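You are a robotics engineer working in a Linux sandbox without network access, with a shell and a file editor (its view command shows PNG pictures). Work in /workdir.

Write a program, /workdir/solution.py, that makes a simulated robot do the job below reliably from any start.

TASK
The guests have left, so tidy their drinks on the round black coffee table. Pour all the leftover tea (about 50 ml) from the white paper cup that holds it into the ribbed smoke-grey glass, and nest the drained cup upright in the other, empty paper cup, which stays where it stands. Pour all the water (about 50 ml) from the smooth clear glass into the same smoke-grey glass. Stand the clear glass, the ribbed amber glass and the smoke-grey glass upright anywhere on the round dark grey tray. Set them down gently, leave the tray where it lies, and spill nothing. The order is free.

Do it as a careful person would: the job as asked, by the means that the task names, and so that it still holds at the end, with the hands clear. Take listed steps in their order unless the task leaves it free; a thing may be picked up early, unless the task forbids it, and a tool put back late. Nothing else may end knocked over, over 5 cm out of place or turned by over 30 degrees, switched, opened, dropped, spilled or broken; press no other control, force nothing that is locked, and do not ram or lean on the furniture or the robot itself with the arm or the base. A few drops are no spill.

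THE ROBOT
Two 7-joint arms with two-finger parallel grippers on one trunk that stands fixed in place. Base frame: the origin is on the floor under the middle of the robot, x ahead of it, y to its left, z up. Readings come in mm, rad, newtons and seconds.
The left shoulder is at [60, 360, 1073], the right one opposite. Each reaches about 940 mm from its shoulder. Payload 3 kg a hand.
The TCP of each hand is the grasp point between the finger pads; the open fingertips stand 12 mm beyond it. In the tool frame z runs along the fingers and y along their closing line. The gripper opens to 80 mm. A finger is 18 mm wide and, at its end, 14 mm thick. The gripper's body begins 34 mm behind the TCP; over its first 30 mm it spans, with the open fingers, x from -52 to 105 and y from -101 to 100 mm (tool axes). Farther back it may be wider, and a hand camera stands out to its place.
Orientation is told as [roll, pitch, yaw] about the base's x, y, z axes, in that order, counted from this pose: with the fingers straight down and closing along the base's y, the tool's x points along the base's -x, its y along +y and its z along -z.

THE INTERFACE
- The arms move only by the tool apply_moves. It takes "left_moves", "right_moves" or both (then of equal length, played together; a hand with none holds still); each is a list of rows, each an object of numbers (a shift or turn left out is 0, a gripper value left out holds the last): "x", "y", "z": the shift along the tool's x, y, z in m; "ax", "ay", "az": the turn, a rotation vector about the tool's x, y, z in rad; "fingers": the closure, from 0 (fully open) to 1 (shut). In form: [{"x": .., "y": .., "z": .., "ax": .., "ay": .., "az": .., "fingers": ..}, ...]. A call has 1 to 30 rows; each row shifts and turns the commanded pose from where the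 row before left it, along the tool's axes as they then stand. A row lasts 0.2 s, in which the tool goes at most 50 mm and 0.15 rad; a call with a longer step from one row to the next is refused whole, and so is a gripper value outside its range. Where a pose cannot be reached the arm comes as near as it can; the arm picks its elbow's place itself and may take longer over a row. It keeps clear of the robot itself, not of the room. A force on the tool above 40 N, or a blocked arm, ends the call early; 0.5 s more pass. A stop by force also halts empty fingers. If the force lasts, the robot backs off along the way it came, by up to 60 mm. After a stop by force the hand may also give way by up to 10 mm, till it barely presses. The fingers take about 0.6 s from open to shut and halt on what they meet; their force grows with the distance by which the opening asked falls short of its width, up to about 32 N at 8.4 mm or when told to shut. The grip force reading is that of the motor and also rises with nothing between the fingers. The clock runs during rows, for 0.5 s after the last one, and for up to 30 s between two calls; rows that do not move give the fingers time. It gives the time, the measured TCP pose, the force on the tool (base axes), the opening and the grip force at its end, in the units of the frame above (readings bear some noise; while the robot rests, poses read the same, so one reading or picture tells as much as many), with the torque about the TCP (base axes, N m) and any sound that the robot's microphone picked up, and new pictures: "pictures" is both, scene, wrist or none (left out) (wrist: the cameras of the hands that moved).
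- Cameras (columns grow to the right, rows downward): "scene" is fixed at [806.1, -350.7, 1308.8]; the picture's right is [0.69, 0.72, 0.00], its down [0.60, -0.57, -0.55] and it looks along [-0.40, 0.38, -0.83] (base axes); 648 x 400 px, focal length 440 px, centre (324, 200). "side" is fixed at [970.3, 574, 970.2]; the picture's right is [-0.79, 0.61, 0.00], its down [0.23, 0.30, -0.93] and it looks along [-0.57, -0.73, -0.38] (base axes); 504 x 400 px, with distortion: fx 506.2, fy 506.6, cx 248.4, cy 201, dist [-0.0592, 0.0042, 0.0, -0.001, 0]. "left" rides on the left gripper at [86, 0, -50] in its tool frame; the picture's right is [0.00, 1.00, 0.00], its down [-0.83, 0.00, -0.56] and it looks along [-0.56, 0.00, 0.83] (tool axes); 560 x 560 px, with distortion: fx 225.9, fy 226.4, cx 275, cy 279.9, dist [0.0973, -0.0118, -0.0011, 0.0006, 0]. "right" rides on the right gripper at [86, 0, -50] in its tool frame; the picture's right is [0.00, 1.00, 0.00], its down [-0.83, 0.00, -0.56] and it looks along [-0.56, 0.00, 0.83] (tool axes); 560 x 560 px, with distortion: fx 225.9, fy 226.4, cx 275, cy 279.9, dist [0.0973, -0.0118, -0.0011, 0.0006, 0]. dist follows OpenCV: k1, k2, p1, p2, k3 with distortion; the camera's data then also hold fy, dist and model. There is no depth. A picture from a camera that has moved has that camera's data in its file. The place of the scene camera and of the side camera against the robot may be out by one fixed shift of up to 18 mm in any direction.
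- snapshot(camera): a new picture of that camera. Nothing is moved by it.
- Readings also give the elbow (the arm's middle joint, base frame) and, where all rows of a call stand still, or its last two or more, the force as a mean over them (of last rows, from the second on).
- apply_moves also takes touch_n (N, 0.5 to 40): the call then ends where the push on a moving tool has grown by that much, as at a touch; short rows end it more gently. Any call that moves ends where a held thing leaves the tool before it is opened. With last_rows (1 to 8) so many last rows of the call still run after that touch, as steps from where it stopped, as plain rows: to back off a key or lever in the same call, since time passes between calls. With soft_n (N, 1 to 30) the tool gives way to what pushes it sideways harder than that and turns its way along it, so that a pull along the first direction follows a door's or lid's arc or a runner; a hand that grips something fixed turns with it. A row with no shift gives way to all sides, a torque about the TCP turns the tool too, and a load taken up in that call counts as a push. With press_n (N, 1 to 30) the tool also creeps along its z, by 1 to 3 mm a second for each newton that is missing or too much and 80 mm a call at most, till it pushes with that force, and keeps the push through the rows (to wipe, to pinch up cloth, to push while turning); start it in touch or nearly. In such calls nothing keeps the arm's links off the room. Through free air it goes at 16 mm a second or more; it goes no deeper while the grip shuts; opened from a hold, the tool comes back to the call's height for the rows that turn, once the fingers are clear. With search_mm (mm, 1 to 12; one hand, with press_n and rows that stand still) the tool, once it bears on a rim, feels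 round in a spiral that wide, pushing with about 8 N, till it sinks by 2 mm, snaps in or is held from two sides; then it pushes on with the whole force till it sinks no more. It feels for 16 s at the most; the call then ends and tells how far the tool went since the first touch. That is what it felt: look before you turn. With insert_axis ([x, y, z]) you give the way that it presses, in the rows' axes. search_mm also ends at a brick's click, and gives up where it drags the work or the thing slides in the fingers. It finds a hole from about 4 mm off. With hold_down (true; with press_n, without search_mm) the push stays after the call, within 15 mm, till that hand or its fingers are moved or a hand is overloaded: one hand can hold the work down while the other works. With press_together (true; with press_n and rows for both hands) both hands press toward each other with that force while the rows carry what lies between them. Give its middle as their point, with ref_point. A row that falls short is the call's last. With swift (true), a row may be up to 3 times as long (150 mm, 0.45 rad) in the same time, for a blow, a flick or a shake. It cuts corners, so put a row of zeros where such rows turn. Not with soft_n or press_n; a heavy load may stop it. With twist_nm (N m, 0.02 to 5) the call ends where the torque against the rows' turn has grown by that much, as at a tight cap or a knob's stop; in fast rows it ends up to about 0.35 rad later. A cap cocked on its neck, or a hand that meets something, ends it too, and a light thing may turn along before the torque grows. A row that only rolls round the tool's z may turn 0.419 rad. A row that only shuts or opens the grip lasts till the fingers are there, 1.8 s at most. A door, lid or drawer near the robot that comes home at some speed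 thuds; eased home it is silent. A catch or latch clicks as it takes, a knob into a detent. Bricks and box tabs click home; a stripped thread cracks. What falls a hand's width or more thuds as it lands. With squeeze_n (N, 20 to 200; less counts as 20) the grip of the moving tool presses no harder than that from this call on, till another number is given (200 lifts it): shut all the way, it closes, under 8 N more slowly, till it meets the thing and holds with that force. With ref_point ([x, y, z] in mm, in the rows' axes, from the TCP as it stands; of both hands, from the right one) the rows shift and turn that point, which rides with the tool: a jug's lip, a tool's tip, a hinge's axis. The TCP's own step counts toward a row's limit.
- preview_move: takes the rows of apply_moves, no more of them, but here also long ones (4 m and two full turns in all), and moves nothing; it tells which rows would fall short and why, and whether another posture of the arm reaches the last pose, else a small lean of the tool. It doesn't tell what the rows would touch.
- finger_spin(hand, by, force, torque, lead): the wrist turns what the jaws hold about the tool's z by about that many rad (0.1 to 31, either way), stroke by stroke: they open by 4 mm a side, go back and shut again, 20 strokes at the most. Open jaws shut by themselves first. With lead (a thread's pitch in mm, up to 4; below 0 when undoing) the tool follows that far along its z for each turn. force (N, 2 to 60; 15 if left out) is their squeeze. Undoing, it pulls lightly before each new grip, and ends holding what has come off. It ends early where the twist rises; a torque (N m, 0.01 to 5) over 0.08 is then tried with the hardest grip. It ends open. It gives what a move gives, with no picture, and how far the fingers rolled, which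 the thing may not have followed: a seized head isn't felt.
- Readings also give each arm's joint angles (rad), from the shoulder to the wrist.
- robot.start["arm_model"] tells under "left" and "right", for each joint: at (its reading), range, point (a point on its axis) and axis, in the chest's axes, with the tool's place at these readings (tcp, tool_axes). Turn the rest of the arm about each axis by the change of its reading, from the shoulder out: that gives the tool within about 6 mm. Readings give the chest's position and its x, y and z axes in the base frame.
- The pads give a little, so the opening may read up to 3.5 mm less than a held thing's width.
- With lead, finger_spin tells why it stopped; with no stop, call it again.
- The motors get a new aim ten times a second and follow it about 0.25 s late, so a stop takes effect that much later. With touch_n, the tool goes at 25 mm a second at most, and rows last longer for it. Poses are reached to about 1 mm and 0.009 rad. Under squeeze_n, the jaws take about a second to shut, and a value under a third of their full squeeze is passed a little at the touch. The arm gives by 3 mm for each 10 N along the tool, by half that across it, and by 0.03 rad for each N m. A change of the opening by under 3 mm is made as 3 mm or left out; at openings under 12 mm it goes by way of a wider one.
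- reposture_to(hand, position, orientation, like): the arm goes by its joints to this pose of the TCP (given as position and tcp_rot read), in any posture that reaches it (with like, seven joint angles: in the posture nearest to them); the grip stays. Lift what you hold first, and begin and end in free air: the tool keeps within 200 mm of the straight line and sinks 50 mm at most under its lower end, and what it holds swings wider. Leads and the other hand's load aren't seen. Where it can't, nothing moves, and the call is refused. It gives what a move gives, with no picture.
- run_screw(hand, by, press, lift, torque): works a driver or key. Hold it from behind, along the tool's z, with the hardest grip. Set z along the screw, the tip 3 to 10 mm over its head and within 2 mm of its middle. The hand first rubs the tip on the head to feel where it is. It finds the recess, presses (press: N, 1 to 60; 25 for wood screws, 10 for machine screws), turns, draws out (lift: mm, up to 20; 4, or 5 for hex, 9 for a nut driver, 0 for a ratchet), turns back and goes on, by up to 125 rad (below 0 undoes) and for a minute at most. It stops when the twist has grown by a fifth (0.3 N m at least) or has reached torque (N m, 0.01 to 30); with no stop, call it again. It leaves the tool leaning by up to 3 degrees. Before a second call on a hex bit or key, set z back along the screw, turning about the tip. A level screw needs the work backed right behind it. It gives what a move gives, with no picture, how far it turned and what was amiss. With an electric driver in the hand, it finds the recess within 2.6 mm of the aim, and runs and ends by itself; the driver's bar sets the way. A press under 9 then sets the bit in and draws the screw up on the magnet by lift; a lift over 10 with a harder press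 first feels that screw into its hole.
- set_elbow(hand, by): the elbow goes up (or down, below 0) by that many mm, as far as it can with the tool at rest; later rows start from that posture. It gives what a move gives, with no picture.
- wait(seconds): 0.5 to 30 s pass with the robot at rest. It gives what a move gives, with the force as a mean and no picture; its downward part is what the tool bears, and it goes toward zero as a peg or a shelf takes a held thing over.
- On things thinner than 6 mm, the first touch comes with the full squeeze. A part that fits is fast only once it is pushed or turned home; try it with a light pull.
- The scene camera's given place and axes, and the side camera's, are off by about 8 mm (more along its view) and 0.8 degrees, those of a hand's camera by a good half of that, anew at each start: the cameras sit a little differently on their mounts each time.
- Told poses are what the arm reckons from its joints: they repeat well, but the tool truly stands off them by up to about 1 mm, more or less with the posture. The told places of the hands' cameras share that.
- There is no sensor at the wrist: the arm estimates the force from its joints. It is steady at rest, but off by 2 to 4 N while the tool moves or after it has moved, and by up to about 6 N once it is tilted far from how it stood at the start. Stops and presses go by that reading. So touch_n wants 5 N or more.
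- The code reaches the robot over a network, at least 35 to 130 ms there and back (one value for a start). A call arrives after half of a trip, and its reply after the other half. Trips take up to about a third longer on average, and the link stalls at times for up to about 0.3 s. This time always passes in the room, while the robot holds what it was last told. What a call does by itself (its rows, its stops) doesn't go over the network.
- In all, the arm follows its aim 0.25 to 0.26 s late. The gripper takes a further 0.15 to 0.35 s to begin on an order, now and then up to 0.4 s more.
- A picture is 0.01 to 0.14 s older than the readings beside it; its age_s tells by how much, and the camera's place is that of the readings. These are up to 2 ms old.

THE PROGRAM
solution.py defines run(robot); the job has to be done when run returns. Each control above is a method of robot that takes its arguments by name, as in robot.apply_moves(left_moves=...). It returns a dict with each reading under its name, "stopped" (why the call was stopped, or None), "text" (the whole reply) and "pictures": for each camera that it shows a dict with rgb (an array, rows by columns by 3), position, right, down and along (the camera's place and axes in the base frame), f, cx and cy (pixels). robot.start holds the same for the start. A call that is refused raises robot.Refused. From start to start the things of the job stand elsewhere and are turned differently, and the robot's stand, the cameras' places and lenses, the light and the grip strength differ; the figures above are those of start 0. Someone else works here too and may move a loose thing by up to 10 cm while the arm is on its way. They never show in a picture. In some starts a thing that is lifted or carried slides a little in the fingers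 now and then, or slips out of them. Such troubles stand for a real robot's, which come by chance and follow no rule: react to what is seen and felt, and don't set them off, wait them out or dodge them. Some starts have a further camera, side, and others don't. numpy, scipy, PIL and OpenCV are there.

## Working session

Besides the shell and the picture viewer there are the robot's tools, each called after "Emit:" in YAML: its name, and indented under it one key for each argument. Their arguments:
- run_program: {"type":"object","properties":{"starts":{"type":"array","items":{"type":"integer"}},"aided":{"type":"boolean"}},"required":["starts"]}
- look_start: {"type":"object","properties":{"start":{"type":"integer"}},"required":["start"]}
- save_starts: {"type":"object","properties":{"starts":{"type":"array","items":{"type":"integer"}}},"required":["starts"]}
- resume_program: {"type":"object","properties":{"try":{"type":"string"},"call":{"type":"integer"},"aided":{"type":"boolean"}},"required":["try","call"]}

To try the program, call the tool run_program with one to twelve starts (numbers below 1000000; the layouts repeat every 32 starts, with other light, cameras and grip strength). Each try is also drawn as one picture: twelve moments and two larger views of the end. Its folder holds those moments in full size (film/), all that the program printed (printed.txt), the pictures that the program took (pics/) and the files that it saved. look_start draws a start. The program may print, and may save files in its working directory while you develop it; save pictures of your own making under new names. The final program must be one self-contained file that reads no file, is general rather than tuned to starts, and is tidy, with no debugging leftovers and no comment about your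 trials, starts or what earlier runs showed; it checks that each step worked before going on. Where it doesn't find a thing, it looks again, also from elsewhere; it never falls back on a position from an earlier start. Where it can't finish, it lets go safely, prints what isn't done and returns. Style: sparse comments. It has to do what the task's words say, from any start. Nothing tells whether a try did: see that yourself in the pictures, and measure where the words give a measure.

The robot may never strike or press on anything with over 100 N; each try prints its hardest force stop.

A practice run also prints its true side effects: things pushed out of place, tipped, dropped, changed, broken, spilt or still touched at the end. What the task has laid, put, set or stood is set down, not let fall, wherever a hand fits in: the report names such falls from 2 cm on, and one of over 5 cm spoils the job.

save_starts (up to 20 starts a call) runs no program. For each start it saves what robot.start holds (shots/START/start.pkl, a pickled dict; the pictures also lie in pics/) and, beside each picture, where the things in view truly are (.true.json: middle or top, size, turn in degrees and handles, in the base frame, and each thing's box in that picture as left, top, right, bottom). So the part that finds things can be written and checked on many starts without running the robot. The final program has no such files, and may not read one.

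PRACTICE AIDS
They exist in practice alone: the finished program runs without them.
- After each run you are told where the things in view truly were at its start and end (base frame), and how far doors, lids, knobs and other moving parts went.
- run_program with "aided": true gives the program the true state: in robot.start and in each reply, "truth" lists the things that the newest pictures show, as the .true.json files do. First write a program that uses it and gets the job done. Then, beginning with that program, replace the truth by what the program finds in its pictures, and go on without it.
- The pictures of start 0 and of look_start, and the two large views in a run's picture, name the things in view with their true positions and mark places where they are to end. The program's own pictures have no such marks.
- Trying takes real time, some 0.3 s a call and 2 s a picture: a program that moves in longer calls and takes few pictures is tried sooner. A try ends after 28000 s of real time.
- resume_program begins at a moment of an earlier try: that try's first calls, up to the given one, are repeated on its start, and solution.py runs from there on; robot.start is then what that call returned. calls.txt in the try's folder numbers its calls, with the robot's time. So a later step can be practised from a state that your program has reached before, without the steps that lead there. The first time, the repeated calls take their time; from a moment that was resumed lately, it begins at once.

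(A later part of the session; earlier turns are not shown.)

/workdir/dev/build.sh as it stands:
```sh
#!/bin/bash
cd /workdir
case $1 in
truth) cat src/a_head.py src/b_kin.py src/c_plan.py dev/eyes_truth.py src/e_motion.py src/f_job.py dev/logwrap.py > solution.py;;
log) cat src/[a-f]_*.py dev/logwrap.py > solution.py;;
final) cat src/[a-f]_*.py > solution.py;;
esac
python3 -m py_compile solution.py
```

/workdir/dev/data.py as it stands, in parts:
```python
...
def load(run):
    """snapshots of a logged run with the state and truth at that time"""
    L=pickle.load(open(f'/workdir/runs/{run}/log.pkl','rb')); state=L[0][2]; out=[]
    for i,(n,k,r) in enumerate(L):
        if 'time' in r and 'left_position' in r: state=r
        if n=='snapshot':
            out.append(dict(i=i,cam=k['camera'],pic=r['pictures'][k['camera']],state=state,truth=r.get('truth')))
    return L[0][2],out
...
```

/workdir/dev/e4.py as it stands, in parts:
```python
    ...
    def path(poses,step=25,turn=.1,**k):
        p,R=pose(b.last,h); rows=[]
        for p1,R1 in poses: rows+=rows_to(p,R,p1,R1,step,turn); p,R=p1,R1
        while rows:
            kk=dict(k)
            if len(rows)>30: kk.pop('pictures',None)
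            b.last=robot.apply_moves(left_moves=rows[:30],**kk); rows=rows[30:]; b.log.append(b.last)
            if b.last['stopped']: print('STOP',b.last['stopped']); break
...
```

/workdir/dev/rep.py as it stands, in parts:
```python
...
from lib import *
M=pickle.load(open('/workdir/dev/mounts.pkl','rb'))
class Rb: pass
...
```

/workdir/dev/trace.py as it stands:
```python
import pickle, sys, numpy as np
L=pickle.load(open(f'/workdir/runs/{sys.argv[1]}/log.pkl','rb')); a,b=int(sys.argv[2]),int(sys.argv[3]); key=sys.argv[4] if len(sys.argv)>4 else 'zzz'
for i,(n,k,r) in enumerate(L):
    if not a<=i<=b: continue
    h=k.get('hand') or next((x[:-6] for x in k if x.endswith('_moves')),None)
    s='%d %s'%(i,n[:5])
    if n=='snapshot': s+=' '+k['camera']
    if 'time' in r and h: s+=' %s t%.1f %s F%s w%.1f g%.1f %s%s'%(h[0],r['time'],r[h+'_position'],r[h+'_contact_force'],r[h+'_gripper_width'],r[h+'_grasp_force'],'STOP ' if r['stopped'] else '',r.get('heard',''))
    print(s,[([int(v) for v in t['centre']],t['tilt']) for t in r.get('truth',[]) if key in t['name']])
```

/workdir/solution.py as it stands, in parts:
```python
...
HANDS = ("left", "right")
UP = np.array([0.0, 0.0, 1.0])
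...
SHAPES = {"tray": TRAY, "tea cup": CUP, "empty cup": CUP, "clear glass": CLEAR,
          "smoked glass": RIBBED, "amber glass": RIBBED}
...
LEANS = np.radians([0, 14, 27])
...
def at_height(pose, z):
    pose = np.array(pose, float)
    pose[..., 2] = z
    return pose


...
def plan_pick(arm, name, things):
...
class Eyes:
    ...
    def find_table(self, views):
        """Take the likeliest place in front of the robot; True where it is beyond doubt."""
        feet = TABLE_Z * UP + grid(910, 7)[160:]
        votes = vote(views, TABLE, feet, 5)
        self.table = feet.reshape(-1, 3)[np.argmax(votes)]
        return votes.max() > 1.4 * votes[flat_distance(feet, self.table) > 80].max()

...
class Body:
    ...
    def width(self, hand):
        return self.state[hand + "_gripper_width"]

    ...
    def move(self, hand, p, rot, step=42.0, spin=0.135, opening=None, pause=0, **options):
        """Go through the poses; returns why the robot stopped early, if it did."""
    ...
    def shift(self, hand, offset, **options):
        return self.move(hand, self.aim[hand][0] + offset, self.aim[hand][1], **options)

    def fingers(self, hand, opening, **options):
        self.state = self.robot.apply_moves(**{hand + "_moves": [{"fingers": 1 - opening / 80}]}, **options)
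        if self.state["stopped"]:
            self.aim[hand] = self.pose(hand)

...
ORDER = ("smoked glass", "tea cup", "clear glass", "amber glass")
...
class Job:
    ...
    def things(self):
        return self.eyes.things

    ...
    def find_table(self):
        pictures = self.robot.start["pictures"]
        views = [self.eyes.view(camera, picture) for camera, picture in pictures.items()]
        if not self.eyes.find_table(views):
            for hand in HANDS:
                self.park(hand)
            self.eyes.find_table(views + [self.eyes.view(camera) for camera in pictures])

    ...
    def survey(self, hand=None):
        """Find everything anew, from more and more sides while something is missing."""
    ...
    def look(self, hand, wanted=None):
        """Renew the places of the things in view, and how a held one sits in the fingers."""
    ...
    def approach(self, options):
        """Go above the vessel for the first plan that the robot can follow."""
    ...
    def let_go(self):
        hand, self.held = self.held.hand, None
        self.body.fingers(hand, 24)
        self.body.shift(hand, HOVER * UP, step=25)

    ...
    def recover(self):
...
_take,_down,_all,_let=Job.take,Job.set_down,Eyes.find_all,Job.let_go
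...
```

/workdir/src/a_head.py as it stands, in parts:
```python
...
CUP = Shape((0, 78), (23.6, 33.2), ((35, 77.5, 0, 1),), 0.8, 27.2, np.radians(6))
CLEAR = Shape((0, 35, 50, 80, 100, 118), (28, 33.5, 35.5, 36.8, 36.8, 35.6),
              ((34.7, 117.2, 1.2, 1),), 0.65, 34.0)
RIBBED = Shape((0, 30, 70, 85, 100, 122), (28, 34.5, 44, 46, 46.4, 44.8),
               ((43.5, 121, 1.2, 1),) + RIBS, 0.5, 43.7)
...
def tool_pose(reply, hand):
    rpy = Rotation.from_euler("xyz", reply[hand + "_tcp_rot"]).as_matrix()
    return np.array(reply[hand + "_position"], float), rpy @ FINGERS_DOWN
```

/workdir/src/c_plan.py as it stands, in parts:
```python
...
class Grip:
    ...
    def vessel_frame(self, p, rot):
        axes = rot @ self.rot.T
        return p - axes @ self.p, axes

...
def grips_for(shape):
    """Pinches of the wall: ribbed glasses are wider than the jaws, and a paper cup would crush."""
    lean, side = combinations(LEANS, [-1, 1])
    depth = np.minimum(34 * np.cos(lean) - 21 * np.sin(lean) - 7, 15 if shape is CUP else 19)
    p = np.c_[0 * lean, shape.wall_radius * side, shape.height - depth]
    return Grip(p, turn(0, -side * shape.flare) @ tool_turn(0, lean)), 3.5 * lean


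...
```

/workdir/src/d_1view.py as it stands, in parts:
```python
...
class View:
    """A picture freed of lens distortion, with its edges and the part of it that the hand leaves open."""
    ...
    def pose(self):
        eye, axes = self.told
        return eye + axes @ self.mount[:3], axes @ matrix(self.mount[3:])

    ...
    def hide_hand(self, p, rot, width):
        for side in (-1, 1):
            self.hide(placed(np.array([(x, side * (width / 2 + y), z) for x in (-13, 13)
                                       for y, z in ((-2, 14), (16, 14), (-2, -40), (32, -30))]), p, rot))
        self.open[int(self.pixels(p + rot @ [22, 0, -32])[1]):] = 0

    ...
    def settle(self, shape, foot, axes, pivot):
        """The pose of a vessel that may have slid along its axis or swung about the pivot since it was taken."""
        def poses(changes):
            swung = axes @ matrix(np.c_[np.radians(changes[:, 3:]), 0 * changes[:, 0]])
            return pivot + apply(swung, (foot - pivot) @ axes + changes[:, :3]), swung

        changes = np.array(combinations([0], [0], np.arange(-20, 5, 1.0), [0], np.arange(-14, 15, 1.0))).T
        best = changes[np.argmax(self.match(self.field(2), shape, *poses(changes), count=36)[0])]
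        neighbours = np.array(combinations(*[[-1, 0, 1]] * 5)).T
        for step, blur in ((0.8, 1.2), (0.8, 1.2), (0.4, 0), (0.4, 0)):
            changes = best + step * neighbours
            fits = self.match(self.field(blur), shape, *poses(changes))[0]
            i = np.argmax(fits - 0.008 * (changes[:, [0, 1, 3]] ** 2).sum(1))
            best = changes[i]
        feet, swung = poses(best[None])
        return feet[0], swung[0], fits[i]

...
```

View /workdir/runs/025_start6/film.png

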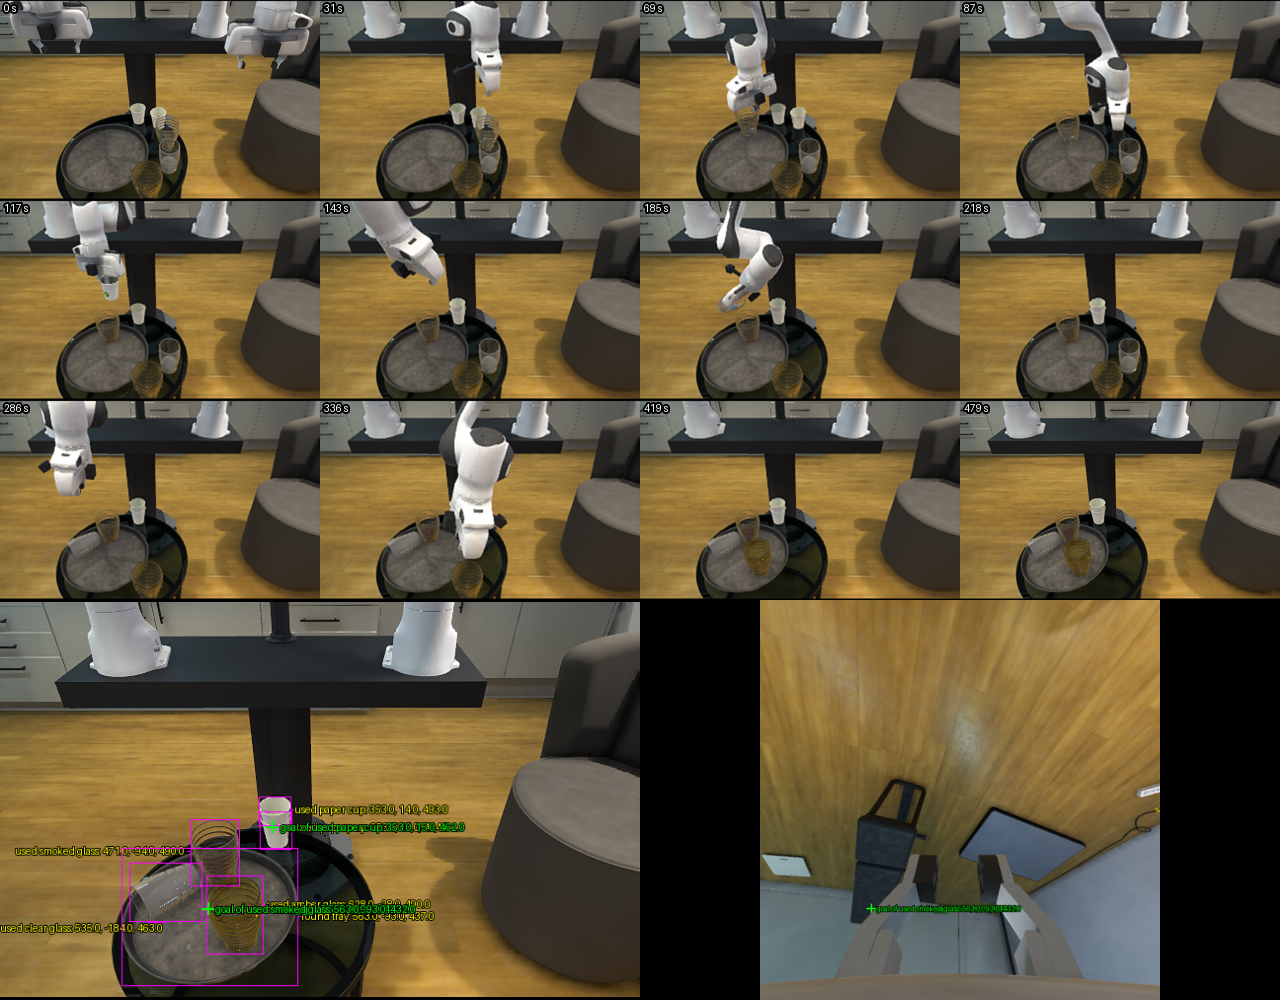

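```bash
cd /workdir && python3 dev/trace.py 025_start6 141 157 clear; python3 - <<'EOF'
import pickle,numpy as np
L=pickle.load(open('/workdir/runs/025_start6/log.pkl','rb'))
for i in range(150,156):
    n,k,r=L[i]
    if n=='apply_moves':
        rows=k['left_moves']; print(i,len(rows),r['left_tcp_rot'])
        if i==154:
            for x in rows: print({a:round(b,4) for a,b in x.items()})
            print(r['text'][:900])
EOF
```

```text
141 snaps left [([613, 149, 484], 0)]
142 apply l t246.3 [642.0, 166.1, 523.6] F[0.4, -2.4, 0.5] w29.9 g0.0  [([613, 149, 484], 0)]
143 apply l t247.5 [642.1, 166.2, 523.5] F[1.7, -2.6, 1.4] w4.3 g24.3  [([613, 148, 485], 1)]
144 apply l t249.8 [641.9, 165.8, 679.2] F[0.8, -3.7, -4.4] w4.1 g23.8  [([614, 148, 618], 0)]
145 snaps left [([614, 148, 618], 0)]
146 apply l t254.3 [495.9, -162.6, 699.8] F[0.3, -2.2, -4.1] w3.5 g24.5  [([527, -175, 633], 3)]
147 snaps left [([527, -175, 633], 3)]
148 apply l t256.4 [418.9, -118.9, 695.6] F[0.5, -3.0, -3.8] w3.5 g23.5  [([450, -130, 628], 3)]
149 apply l t259.1 [427.3, -104.3, 630.5] F[-1.0, -3.7, -1.7] w3.5 g24.0  [([431, -164, 584], 48)]
150 apply l t264.5 [443.1, -75.8, 614.6] F[0.0, -4.0, 0.4] w3.5 g24.0  [([442, -151, 624], 99)]
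151 snaps left [([442, -151, 624], 99)]
152 apply l t266.5 [443.2, -75.8, 614.6] F[0.0, -4.1, 0.3] w3.5 g24.1  [([442, -151, 624], 99)]
153 apply l t270.2 [418.6, -117.9, 696.2] F[0.4, -1.6, -2.7] w3.5 g24.2  [([453, -126, 629], 8)]
154 apply l t272.9 [595.3, 24.5, 700.6] F[2.6, -3.7, -0.7] w0.0 g18.3 STOP thud [([668, -47, 471], 74)]
155 apply l t274.2 [595.3, 24.6, 700.4] F[2.6, -3.6, -0.9] w24.1 g0.2  [([531, -188, 463], 85)]
156 apply l t275.7 [595.0, 24.5, 784.7] F[0.0, -3.1, -0.5] w24.1 g0.1  [([535, -184, 463], 85)]
157 repos l t280.3 [219.9, 801.6, 980.0] F[1.4, -2.9, -1.3] w24.1 g0.0  [([535, -184, 463], 85)]
150 23 [3.06, 1.534, -2.176]
152 5 [3.065, 1.534, -2.173]
153 16 [-0.004, -0.241, 1.052]
154 10 [0.0, -0.246, 0.002]
{'x': -0.0102, 'y': -0.0027, 'z': 0.0005, 'ax': 0.0115, 'ay': -0.0005, 'az': 0.0486}
{'x': -0.0205, 'y': -0.0051, 'z': 0.0032, 'ax': 0.0236, 'ay': -0.0004, 'az': 0.097}
{'x': -0.0261, 'y': -0.0048, 'z': 0.0065, 'ax': 0.0302, 'ay': -0.0, 'az': 0.1211}
{'x': -0.0265, 'y': -0.002, 'z': 0.0066, 'ax': 0.0302, 'ay': -0.0, 'az': 0.1211}
{'x': -0.0265, 'y': 0.0009, 'z': 0.0066, 'ax': 0.0302, 'ay': -0.0, 'az': 0.1211}
{'x': -0.0262, 'y': 0.0039, 'z': 0.0065, 'ax': 0.0302, 'ay': 0.0, 'az': 0.1211}
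{'x': -0.0256, 'y': 0.0067, 'z': 0.0064, 'ax': 0.0302, 'ay': 0.0, 'az': 0.1211}
{'x': -0.0246, 'y': 0.0094, 'z': 0.0061, 'ax': 0.0302, 'ay': 0.0, 'az': 0.1211}
{'x': -0.0186, 'y': 0.0096, 'z': 0.0046, 'ax': 0.0242, 'ay': -0.0, 'az': 0.0969}
{'x': -0.0088, 'y': 0.0057, 'z': 0.0022, 'ax': 0.0121, 'ay': -0.0, 'az': 0.0484}
time: 272.9
left_position: [595.3, 24.5, 700.6]
left_tcp_rot: [0.0, -0.246, 0.002]
left_contact_force: [2.6, -3.7, -0.7]
left_ft_torque: [0.33, 0.36, 0.16]
left_gripper_width: 0.0
left_grasp_force: 18.3
left_joint angles: [0.967, 0.922, -0.337, 1.901, 0.51, 0.194, 0.291]
left_elbow: [251.9, 128.9, 1202.0]
right_position: [220.5, -801.7, 980.2]
right_tcp_rot: [0.0, -0.002, -1.22]
right_contact_force: [-0.6, 0.8, 0.5]
right_ft_torque: [-0.14, -0.02, -0.08]
right_gripper_width: 23.5
right_grasp_force: 0.1
right_joint angles: [-1.178, -0.105, -0.044, 2.449, -0.007, 0.796, 0.003]
right_elbow: [75.1, -407.0, 1395.9]
left joints allow a turn about the tool's z of: [5.061, -2.094]
chest position: [-0.1, 0.1, 1073.0]
chest axes: [[1.0, 0.0001, 0.0], [-0.0001, 1.0, -0.0001], [0.0, 0.0001, 1.0]]
heard: thud
stopped in row 10 (left hand): the held thing left the tool; the commanded pose is now the m
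155 1 [0.0, -0.246, 0.002]
```

```bash
cd /workdir && ls dev; ls runs | sed 's/_start.*//' | uniq -c | tr '\n' ' '; du -sh runs; df -h /workdir | tail -1; python3 - <<'EOF'
import pickle
L=pickle.load(open('/workdir/runs/025_start6/log.pkl','rb'))
print(L[144][2]['truth'][:2]); print(L[144][1])
EOF
```

```text
acc.pkl
base.py
build.sh
camlib.py
data.py
e1.py
e2.py
e3.py
e4.py
e5.py
e6.py
e7.py
e8.py
e9.py
eyes_truth.py
hold.py
inject.py
jtest.py
kin0.py
lib.py
logwrap.py
m.png
m2.png
mont.py
mounts.pkl
o1.txt
o2.txt
p1.py
p10.py
p11.py
p2.py
p3.py
p4.py
p5.py
p6.py
p7.py
p8.py
p9.py
ptest.py
rep.py
replay.py
rows.pkl
solution_023.py
t2.py
t3.py
t4.py
t5.py
t6.py
tile.py
trace.py
v0.py
      1 003       1 004       1 005       1 006       4 007      12 008       4 009       4 010       4 011       1 012       1 013       1 014       1 015       1 016       1 017       1 018       8 019       5 020       8 021       4 022      12 023       4 024       4 025 3.3G	runs
/dev/vda        252G  4.8G   77G   6% /
[{'name': 'used paper cup', 'centre': [353.0, 14.0, 493.0], 'size': [66.0, 65.0, 78.0], 'yaw': 105.0, 'tilt': 0, 'foot_top_z': [453.0, 532.0]}, {'name': 'used smoked glass', 'centre': [471.0, -94.0, 490.0], 'size': [92.0, 90.0, 122.0], 'yaw': 122.0, 'tilt': 0, 'foot_top_z': [429.0, 551.0]}]
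{'left_moves': [{'x': -0.002032521290205381, 'y': 7.9907759257654e-06, 'z': -0.00813478646197547, 'ax': 3.0505882384588028e-05, 'ay': -4.54148722900012e-12, 'az': -7.622063066847245e-06}, {'x': -0.004065042700287479, 'y': 1.545425015471991e-05, 'z': -0.0162695734034208, 'ax': 6.1011764769202904e-05, 'ay': -9.082995290366417e-12, 'az': -1.524412613373764e-05}, {'x': -0.005081303659979386, 'y': 1.7999558394722603e-05, 'z': -0.02033696789262922, 'ax': 7.626470596149541e-05, 'ay': -1.1353724694658518e-11, 'az': -1.9055157667115718e-05}, {'x': -0.005081303987495072, 'y': 1.6351740422015552e-05, 'z': -0.020336969202467362, 'ax': 7.626470596148388e-05, 'ay': -1.1353730414637016e-11, 'az': -1.905515766714038e-05}, {'x': -0.00508130428361117, 'y': 1.4703922348095923e-05, 'z': -0.02033697038663519, 'ax': 7.626470596149343e-05, 'ay': -1.135372601700206e-11, 'az': -1.9055157667101932e-05}, {'x': -0.005081304548327991, 'y': 1.305610418348337e-05, 'z': -0.020336971445132607, 'ax': 7.62647059614998e-05, 'ay': -1.1353733025496344e-11, 'az': -1.905515766712609e-05}, {'x': -0.005081304781645217, 'y': 1.1408285938023313e-05, 'z': -0.020336972377959693, 'ax': 7.626470596148643e-05, 'ay': -1.1353713149073347e-11, 'az': -1.9055157667111832e-05}, {'x': -0.0040650439868505, 'y': 7.808374097751765e-06, 'z': -0.01626957854809308, 'ax': 6.1011764769198106e-05, 'ay': -9.083014226707994e-12, 'az': -1.5244126133726355e-05}, {'x': -0.002032522048995932, 'y': 3.376885170237983e-06, 'z': -0.008134789496143668, 'ax': 3.0505882384605884e-05, 'ay': -4.541476540860734e-12, 'az': -7.622063066822972e-06}]}
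```

```bash
cd /workdir && cat > dev/slides.py <<'EOF'
# true motion of held things in the tool frame, call by call, from aided logs
import pickle,glob,sys,numpy as np,os
from scipy.spatial.transform import Rotation as R
FD=np.diag([-1.,1,-1])
out=[]
for f in sorted(glob.glob('/workdir/runs/*/log.pkl')):
    run=f.split('/')[-2]
    if len(sys.argv)>1 and run<sys.argv[1]: continue
    try: L=pickle.load(open(f,'rb'))
    except Exception as e: continue
    if 'truth' not in L[0][2]: continue
    hold=None
    for i,(n,k,r) in enumerate(L):
        if n!='apply_moves': continue
        h=next(x[:-6] for x in k if x.endswith('_moves'))
        p=np.array(r[h+'_position']); rot=R.from_euler('xyz',r[h+'_tcp_rot']).as_matrix()@FD
        w=r[h+'_gripper_width']; T=[t for t in r.get('truth',[]) if 'tray' not in t['name']]
        if hold is None:
            if 'squeeze_n' in k and w<10 and T:
                t=min(T,key=lambda t:np.linalg.norm(np.array(t['centre'])-p))
                o=(np.array(t['centre'])-p)@rot
                hold=dict(run=run,i=i,name=t['name'],o=[o],calls=[i],w=[w],lean=np.degrees(np.arccos(-rot[2,2])),end='',tilt=[t['tilt']])
        else:
            c=[t for t in T if t['name']==hold['name']]
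            if w>15 or w<1:
                hold['end']='LOST' if w<1 else ''
                out.append(hold); hold=None; continue
            if c:
                t=min(c,key=lambda t:np.linalg.norm(np.array(t['centre'])-p-rot@hold['o'][-1]))
                hold['o'].append((np.array(t['centre'])-p)@rot); hold['calls'].append(i); hold['w'].append(w); hold['tilt'].append(t['tilt'])
print(len(out),'holds')
for h in out:
    d=np.linalg.norm(np.array(h['o'])-h['o'][0],axis=1)
    dz=np.linalg.norm(np.array(h['o']),axis=1)-np.linalg.norm(h['o'][0])
    if h['end'] or np.abs(dz).max()>3.5:
        print(h['run'],h['i'],h['name'][5:10],'lean%.0f'%h['lean'],h['end'],'dist',dz.round(0).astype(int).tolist()[:12],'w',h['w'][:4])
EOF
python3 dev/slides.py 007
```

```text
72 holds
025_start15 29 smoke lean0  dist [0, 0, 4, 5, 5, 5] w [3.8, 3.8, 2.9, 2.9]
025_start6 143 clear lean14 LOST dist [0, 18, 23, 24, 24, 24, 24, 24] w [4.3, 4.1, 3.5, 3.5]
```

```bash
cd /workdir && for d in runs/*; do [ -f $d/log.pkl ] && echo -n "$(basename $d) "; done; echo; grep -h -i "slid\b\|slid \|left the tool\|slip" runs/0{07,08,09,10,11,12,13,14,15,16,17,18,19,20,21}*/printed.txt | grep -v "slid -\?[012] " | cut -c1-170 | head -30; ls runs/008_start*/ | head -20; head -30 runs/012*/printed.txt | cut -c1-200
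```

```text
003_start0 004_start0 006_start0 007_start0 007_start1 007_start10 007_start3 011_start10 011_start20 011_start3 011_start6 021_start1 021_start10 021_start13 021_start15 021_start22 021_start27 021_start30 021_start6 022_start100 022_start101 022_start102 022_start121 023_start128 023_start129 023_start130 023_start131 023_start135 023_start136 023_start137 023_start138 023_start139 023_start140 023_start141 023_start142 024_start0 024_start10 024_start13 024_start22 025_start10 025_start15 025_start27 025_start6 
  [48] stopped: stopped in row 4 (right hand): the held thing left the tool; the commanded pose is now the measured one
runs/008_start0/:
calls.txt
film
film.png
pics
printed.txt
solution.py

runs/008_start1/:
calls.txt
film
film.png
pics
printed.txt
solution.py

runs/008_start10/:
calls.txt
film
film.png
```

```bash
cd /workdir && ls runs | head -70 | tr '\n' ' '; echo; for r in 012 013 014 015 016 017 018; do d=$(ls -d runs/${r}_*); echo == $d; head -12 $d/printed.txt | cut -c1-260; done
```

```text
003_start0 004_start0 005_start0 006_start0 007_start0 007_start1 007_start10 007_start3 008_start0 008_start1 008_start10 008_start2 008_start3 008_start4 008_start42 008_start5 008_start6 008_start7 008_start8 008_start9 009_start0 009_start42 009_start6 009_start8 010_start0 010_start42 010_start6 010_start8 011_start10 011_start20 011_start3 011_start6 012_start6 013_start6 014_start6 015_start6 016_start6 017_start6 018_start6 019_start1 019_start10 019_start2 019_start3 019_start4 019_start5 019_start6 019_start7 020_start1 020_start3 020_start5 020_start6 020_start7 021_start1 021_start10 021_start13 021_start15 021_start22 021_start27 021_start30 021_start6 022_start100 022_start101 022_start102 022_start121 023_start128 023_start129 023_start130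 023_start131 023_start135 023_start136 
== runs/012_start6
== runs/013_start6
== runs/014_start6
== runs/015_start6
== runs/016_start6
== runs/017_start6
up 67.4 513.7 5.2/24.2   [ 14. -25.  30.] 1
up 69.1 533.6 5.2/23.9   [ 14. -25.  31.] 1
up 70.9 553.0 5.2/23.6   [ 14. -26.  30.] 2
up 72.6 572.9 5.2/23.3   [ 14. -26.  30.] 2
up 74.3 592.4 5.2/24.0   [ 14. -25.  30.] 2
up 76.1 612.8 5.2/23.9   [ 14. -25.  31.] 2
up 77.8 632.8 5.2/24.3   [ 14. -25.  31.] 2
== runs/018_start6
up 69.8 633.3 5.2/23.9   [ 13. -25.  30.] 1
down 72.0 498.4 5.2/23.6   [ 14. -26.  30.] 2
up 74.2 638.6 5.2/23.3   [ 14. -25.  31.] 2
down 76.3 503.8 5.2/24.0   [ 14. -25.  31.] 2
up 78.4 643.6 5.2/23.9   [ 14. -25.  31.] 2
down 80.6 509.2 5.2/24.3   [ 14. -25.  30.] 2
```

```bash
cd /workdir && cat runs/019_start*/printed.txt | cut -c1-200 | head -60; cat dev/hold.py | head -50
```

```text
0 lift t16.0 z140 [ 11. -26.  25.] [ 13. -25.  31.] 2 4.8 29.7  
2 lift t40.5 z140 [11. 26. 25.] [12. 25. 29.] 2 4.7 43.9  
3 lift t52.6 z141 [11. 25. 25.] [13. 25. 28.] 2 4.7 43.8  
5 lift t77.2 z140 [12. 26. 25.] [17. 25. 34.] 2 4.6 31.9  
1 lift t28.4 z141 [12. 26. 26.] [13. 25. 30.] 2 4.7 32.7  
2 up t42.6 z180 [12. 25. 24.] [10. 25. 26.] 4 4.9 32.9  
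import pickle, sys, numpy as np
exec(open('/workdir/src/a_head.py').read())
for run in sys.argv[1:]:
  L=pickle.load(open(f'/workdir/runs/{run}/log.pkl','rb')); last=None; print('==',run)
  for i,(n,k,r) in enumerate(L):
    h=k.get('hand') or next((x[:-6] for x in k if x.endswith('_moves')),None)
    if 'time' in r and h and r.get('truth'):
        if r[h+'_grasp_force']<2: last=None; continue
        p,R=tool_pose(r,h)
        ts=[t for t in r['truth'] if np.linalg.norm(np.array(t['centre'])-p)<80 and (last is None or t['name']==last[0])]
        if not ts: continue
        t=min(ts,key=lambda t:np.linalg.norm(np.array(t['centre'])-p)); o=(np.array(t['centre'])-p)@R
        if last is None or np.linalg.norm(o-last[1])>1.9:
            print(' ' if last else '',i,t['name'][5:10],'t%.1f z%.0f w%.1f g%.0f'%(r['time'],p[2],r[h+'_gripper_width'],r[h+'_grasp_force']),o.round(1),'tilt',t['tilt'],'S' if r['stopped'] else '',r.get('heard',''))
        last=t['name'],o
```

```bash
cd /workdir && cat > dev/settle_test.py <<'EOF'
# replay aided logs; at each look with a held thing compare settle() with the truth
import sys, pickle, glob, time
for f in sorted(glob.glob('/workdir/src/[a-f]_*.py')): exec(compile(open(f).read(),f,'exec'))
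def cases(run):
    L=pickle.load(open(f'/workdir/runs/{run}/log.pkl','rb')); hold=None; st=L[0][2]
    for i,(n,k,r) in enumerate(L):
        if n in('apply_moves','reposture_to'): st=r
        if n=='apply_moves':
            h=next(x[:-6] for x in k if x.endswith('_moves')); w=r[h+'_gripper_width']
            if hold is None and 'squeeze_n' in k and w<10:
                p,rot=tool_pose(r,h); T=[t for t in r['truth'] if 'tray' not in t['name']]
                t=min(T,key=lambda t:np.linalg.norm(np.array(t['centre'])-p))
                shape=CUP if 'cup' in t['name'] else CLEAR if 'clear' in t['name'] else RIBBED
                grips,_=grips_for(shape); c=np.array(t['centre'])
                best=None
                for j in range(6):
                    foot,axes=grips[j].vessel_frame(p,rot); e=np.linalg.norm((foot-c)[:2])+100*(1-axes[2,2])**.5
                    if best is None or e<best[0]: best=e,grips[j]
                hold=h,t['name'],shape,best[1]
            elif hold and not 1<w<15: hold=None
        if n=='snapshot' and hold and k['camera']==hold[0]:
            h,name,shape,grip=hold; p,rot=tool_pose(st,h)
            foot,axes=grip.vessel_frame(p,rot); mid=foot+axes[:,2]*shape.height/2
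            c=[t for t in r['truth'] if t['name']==name]
            if not c: continue
            t=min(c,key=lambda t:np.linalg.norm(np.array(t['centre'])-mid))
            yield dict(run=run,i=i,hand=h,name=name,shape=shape,grip=grip,p=p,rot=rot,w=st[h+'_gripper_width'],pic=r['pictures'][h],centre=np.array(t['centre']),tilt=t['tilt'])
def view_of(c,mount=np.zeros(6)):
    v=View(c['hand'],c['pic'],mount); v.hide_hand(c['p'],c['rot'],c['w']); return v
if __name__=='__main__':
    for run in sys.argv[1:]:
        for c in cases(run):
            v=view_of(c); f0,a0=c['grip'].vessel_frame(c['p'],c['rot']); H=c['shape'].height
            foot,axes,fit=v.settle(c['shape'],f0,a0,c['p'])
            true=(c['centre']-f0-a0[:,2]*H/2)@a0; est=(foot+axes[:,2]*H/2-f0-a0[:,2]*H/2)@a0
            print(run,c['i'],c['name'][5:10],'tilt',c['tilt'],'true',true.round(0),'est',est.round(0),'fit %.2f'%(fit/c['shape'].least_fit))
EOF
sed -i 's/np.arange(-20, 5, 1.0)/np.arange(-32, 5, 1.0)/' src/d_1view.py; python3 dev/settle_test.py 025_start6 025_start15 | cut -c1-120; ls runs/025_start6/pics | sed -n 30,60p | tr '\n' ' '
```

```text
025_start6 31 smoke tilt 1 true [ 1. -0.  1.] est [  6.  -1. -15.] fit 1.35
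025_start6 33 smoke tilt 1 true [ 0. -0.  1.] est [10.  1. -7.] fit 0.96
025_start6 50 paper tilt 1 true [ 0.  2. -0.] est [-1.  2.  2.] fit 1.45
025_start6 52 paper tilt 2 true [ 0.  1. -0.] est [-2.  0.  1.] fit 1.45
025_start6 54 paper tilt 2 true [-0.  1.  0.] est [-2.  1.  1.] fit 1.37
025_start6 56 paper tilt 0 true [-0.  1. -0.] est [-3.  1.  2.] fit 1.58
025_start6 60 paper tilt 99 true [-0.  1.  0.] est [-1.  2.  1.] fit 1.84
025_start6 64 paper tilt 2 true [ 1.  1. -0.] est [-1.  1.  2.] fit 1.43
025_start6 66 paper tilt 2 true [ 0.  1. -0.] est [-2.  2.  2.] fit 1.13
025_start6 69 paper tilt 1 true [0. 0. 0.] est [-2.  2.  2.] fit 1.10
025_start6 95 clear tilt 1 true [ 1. -1.  0.] est [ 4.  0. -1.] fit 0.79
025_start6 97 clear tilt 1 true [ 1. -1.  1.] est [ 3. -1. -0.] fit 0.93
025_start6 102 clear tilt 0 true [ 1. -1.  0.] est [ 13.  -2. -14.] fit 0.96
025_start6 104 clear tilt 0 true [ 1. -0.  1.] est [ 4. -1.  0.] fit 1.14
025_start6 109 clear tilt 1 true [ 3. -1.  0.] est [ 16.  -4. -31.] fit 1.00
025_start6 111 clear tilt 1 true [ 2. -1.  0.] est [ 5. -1.  0.] fit 1.08
025_start6 116 clear tilt 0 true [ 2. -1.  0.] est [ 5. -0. -1.] fit 1.29
025_start6 118 clear tilt 0 true [ 3. -2.  0.] est [ 7. -1. -1.] fit 0.83
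025_start6 145 clear tilt 0 true [  1.   1. -21.] est [  8.   2. -24.] fit 0.98
025_start6 147 clear tilt 3 true [  5.   1. -27.] est [  9.   1. -29.] fit 1.39
025_start6 151 clear tilt 99 true [  9.  -3. -26.] est [ 11.  -1. -25.] fit 1.08
025_start6 222 amber tilt 1 true [0. 1. 0.] est [ 7. -1. -3.] fit 1.16
025_start6 224 amber tilt 1 true [-0.  1.  1.] est [1. 1. 0.] fit 1.16
025_start15 31 smoke tilt 1 true [-0.  0.  1.] est [  5.  -1. -13.] fit 1.42
025_start15 33 smoke tilt 2 true [-1.  0. -6.] est [  4.  -1. -20.] fit 1.26
025_start15 51 paper tilt 2 true [ 1. -1. -0.] est [1. 1. 4.] fit 1.46
025_start15 53 paper tilt 1 true [ 1. -1. -0.] est [-0. -0.  3.] fit 1.57
025_start15 55 paper tilt 1 true [ 1. -0.  0.] est [-0.  0.  3.] fit 1.58
025_start15 57 paper tilt 3 true [ 0. -1. -0.] est [-0. -0.  3.] fit 1.79
025_start15 61 paper tilt 100 true [ 1. -1.  0.] est [ 0. -0.  3.] fit 1.50
025_start15 65 paper tilt 7 true [ 1. -0. -0.] est [-1.  1.  3.] fit 1.48
025_start15 67 paper tilt 3 true [ 3. -0. -1.] est [2. 1. 3.] fit 1.72
025_start15 69 paper tilt 3 true [ 2. -1. -0.] est [3. 1. 2.] fit 1.72
025_start15 71 paper tilt 2 true [ 3. -1.  0.] est [2. 1. 3.] fit 1.72
025_start15 74 paper tilt 2 true [ 3. -1. -0.] est [2. 1. 3.] fit 1.57
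025_start15 91 clear tilt 1 true [-1.  1.  1.] est [1. 1. 5.] fit 1.24
025_start15 93 clear tilt 2 true [-1.  1.  1.] est [ 0.  3. -8.] fit 1.19
025_start15 98 clear tilt 0 true [-2.  1.  1.] est [-2.  3.  5.] fit 1.49
025_start15 100 clear tilt 0 true [-2.  1.  1.] est [-2.  2.  4.] fit 1.66
025_start15 105 clear tilt 3 true [0. 1. 0.] est [-2.  0.  1.] fit 1.07
025_start15 107 clear tilt 2 true [0. 2. 0.] est [-3. -2.  1.] fit 1.14
025_start15 112 clear tilt 3 true [0. 1. 0.] est [-1.  2.  4.] fit 1.69
025_start15 114 clear tilt 0 true [-1.  2.  0.] est [-1.  3.  4.] fit 1.56
025_start15 116 clear tilt 0 true [-0.  1. -0.] est [-1.  2.  4.] fit 2.02
025_start15 141 clear tilt 1 true [-0.  2.  1.] est [1. 2. 5.] fit 1.24
025_start15 143 clear tilt 1 true [-0.  1.  1.] est [ 2.  3. -8.] fit 1.32
025_start15 147 clear tilt 104 true [1. 1. 1.] est [1. 2. 5.] fit 1.53
025_start15 151 clear tilt 0 true [1. 2. 1.] est [0. 2. 5.] fit 1.61
025_start15 153 clear tilt 0 true [1. 1. 0.] est [1. 2. 5.] fit 2.04
025_start15 181 amber tilt 1 true [ 1. -1.  1.] est [  6.  -1. -12.] fit 1.25
025_start15 183 amber tilt 1 true [ 0. -0.  1.] est [10.  1. -4.] fit 1.09
025_start15 185 amber tilt 1 true [ 1. -1.  1.] est [ 10.  -0. -11.] fit 1.29
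030_right.png 032_right.json 032_right.png 037_right.json 037_right.png 040_right.json 040_right.png 046_right.json 046_right.png 051_right.json 051_right.png 053_right.json 053_right.png 055_right.json 055_right.png 060_right.json 060_right.png 063_right.json 063_right.png 065_right.json 065_right.png 067_right.json 067_right.png 073_right.json 073_right.png 078_right.json 078_right.png 080_right.json 080_right.png 083_right.json 083_right.png 
```

```bash
cd /workdir && cat > dev/show_hold.py <<'EOF'
import sys; sys.path.insert(0,'/workdir/dev')
from settle_test import *
ims=[]
for a in sys.argv[2:]:
    run,ids=a.split(':'); ids=list(map(int,ids.split(',')))
    for c in cases(run):
        if c['i'] in ids:
            im=cv2.resize(c['pic']['rgb'][130:450,120:440],None,fx=1.5,fy=1.5,interpolation=cv2.INTER_CUBIC)
            cv2.putText(im,f"{run[4:]} {c['i']}",(4,16),0,.5,(255,255,0),1); ims.append(im)
while len(ims)%3: ims.append(ims[0]*0)
cv2.imwrite(sys.argv[1],np.vstack([np.hstack(ims[i:i+3]) for i in range(0,len(ims),3)])[...,::-1])
EOF
python3 dev/show_hold.py dev/m.png 025_start6:31,95,145,147,222,50
```

```text
(no output)
```

View /workdir/dev/m.png

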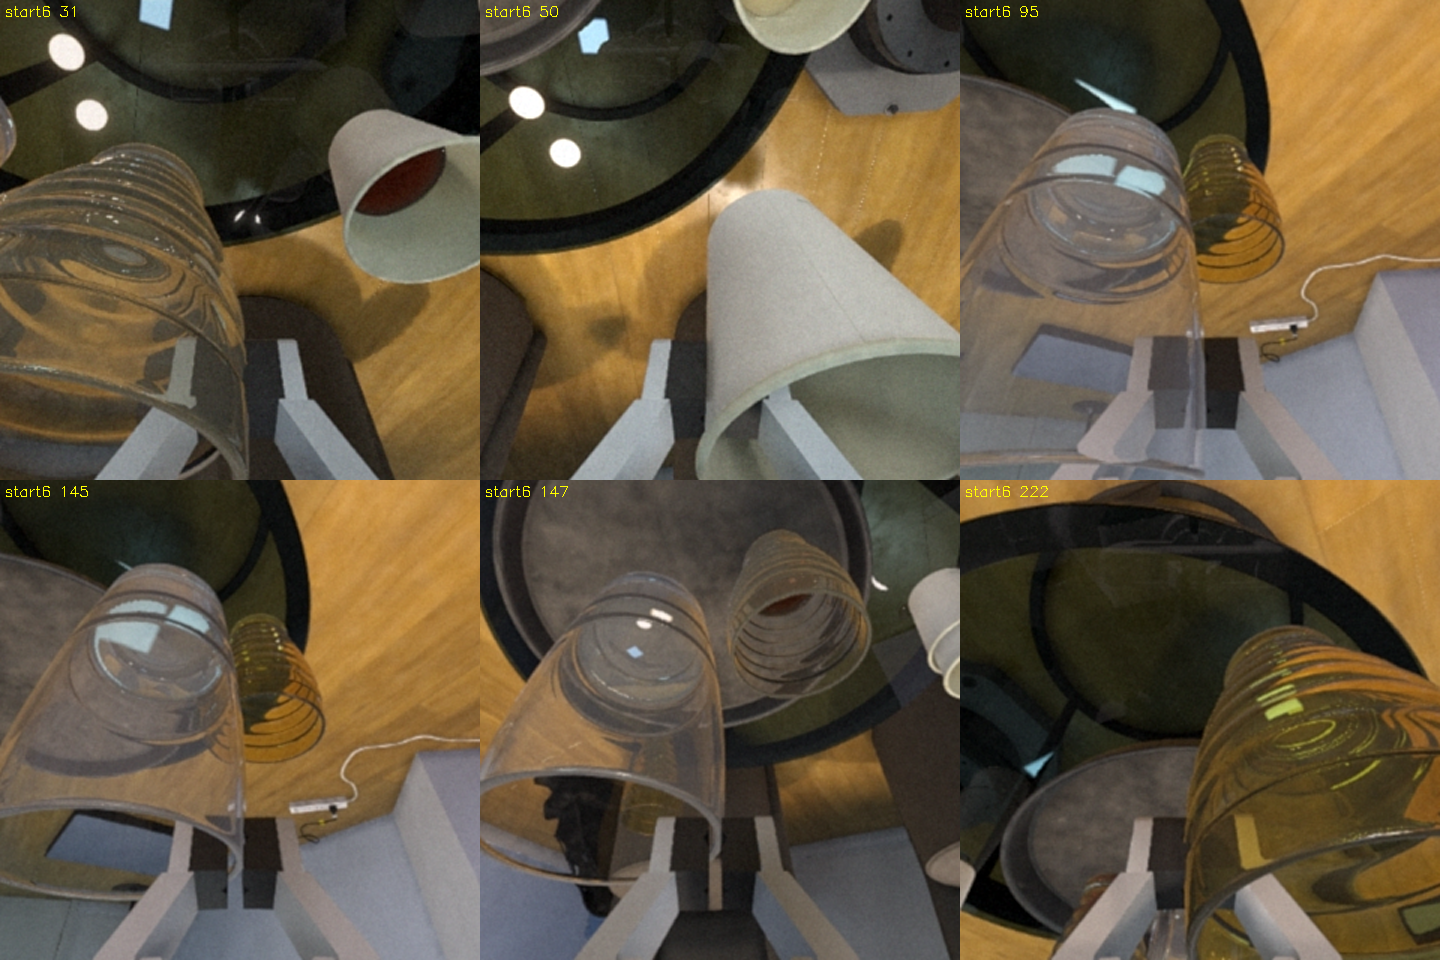

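```bash
cd /workdir && cat > dev/collect.py <<'EOF'

def _collect(robot):
    job=Job(robot); body=job.body; rng=np.random.default_rng(int(abs(robot.start['left_position'][0]*10)))
    data=[]
    def shot(hand):
        r=robot.snapshot(camera=hand); p,rot=body.pose(hand)
        return dict(pic=r['pictures'][hand],truth=r['truth'],p=p,rot=rot,w=body.width(hand))
    job.find_table(); job.survey()
    try:
      for name in ORDER:
        for lean in LEANS:
            job.planned=dict(job.things)
            opts=[]
            for h in sorted(HANDS,key=lambda h:h not in job.surveyed):
                plans=plan_pick(body.arms[h],name,job.things); plans=plans[np.isclose(plans.grip.lean,lean)]
                plans.cost+=rng.random(len(plans)); plans=plans.best(3); opts+=[plans[[i]] for i in range(len(plans))]
            try:
                plan=job.approach(opts); _take(job,plan)
                hand=job.held.hand; shots=[shot(hand)]
                top=job.held.grip.p[2]-SHAPES[name].height
                d=rng.choice([0,rng.uniform(3,10),rng.uniform(8,3-top),rng.uniform(-top-3,-top+4)])
                if d:
                    body.fingers(hand,14); body.shift(hand,d*UP,step=10); body.fingers(hand,0,squeeze_n=20 if SHAPES[name] is CUP else 200)
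                up=46 if SHAPES[name] is RIBBED and rng.random()<.7 else 155
                p0,r0=body.aim[hand]
                body.shift(hand,(up-d)*UP,step=22); shots.append(shot(hand))
                if up<100: body.shift(hand,(155-up)*UP,step=22)
                w=job.things['tray']-job.things[name]; w[2]=0; w*=0.5
                body.shift(hand,w,step=30); shots.append(shot(hand))
                body.move(hand,at_height(p0,body.aim[hand][0][2]),r0,step=30)
                body.move(hand,p0+16*UP,r0,step=22); body.move(hand,p0-4*UP,r0,step=5,touch_n=5.5)
                data.append(dict(name=name,hand=hand,grip=(job.held.taken.p,job.held.taken.rot),d=d,shots=shots,mount=job.eyes.mounts[HANDS.index(hand)].copy()))
                job.let_go(); job.look(hand,name)
            except Setback as e:
                print(name,e); job.recover()
    finally:
        pickle.dump(data,open('hold.pkl','wb')); print(len(data),'holds')
Job.set_down=_down
run=_collect
EOF
git stash 2>/dev/null; sed -i 's/np.arange(-32, 5, 1.0)/np.arange(-20, 5, 1.0)/' src/d_1view.py; dev/build.sh log && cat dev/collect.py >> solution.py && python3 -m py_compile solution.py && echo ok
```

```text
ok
```

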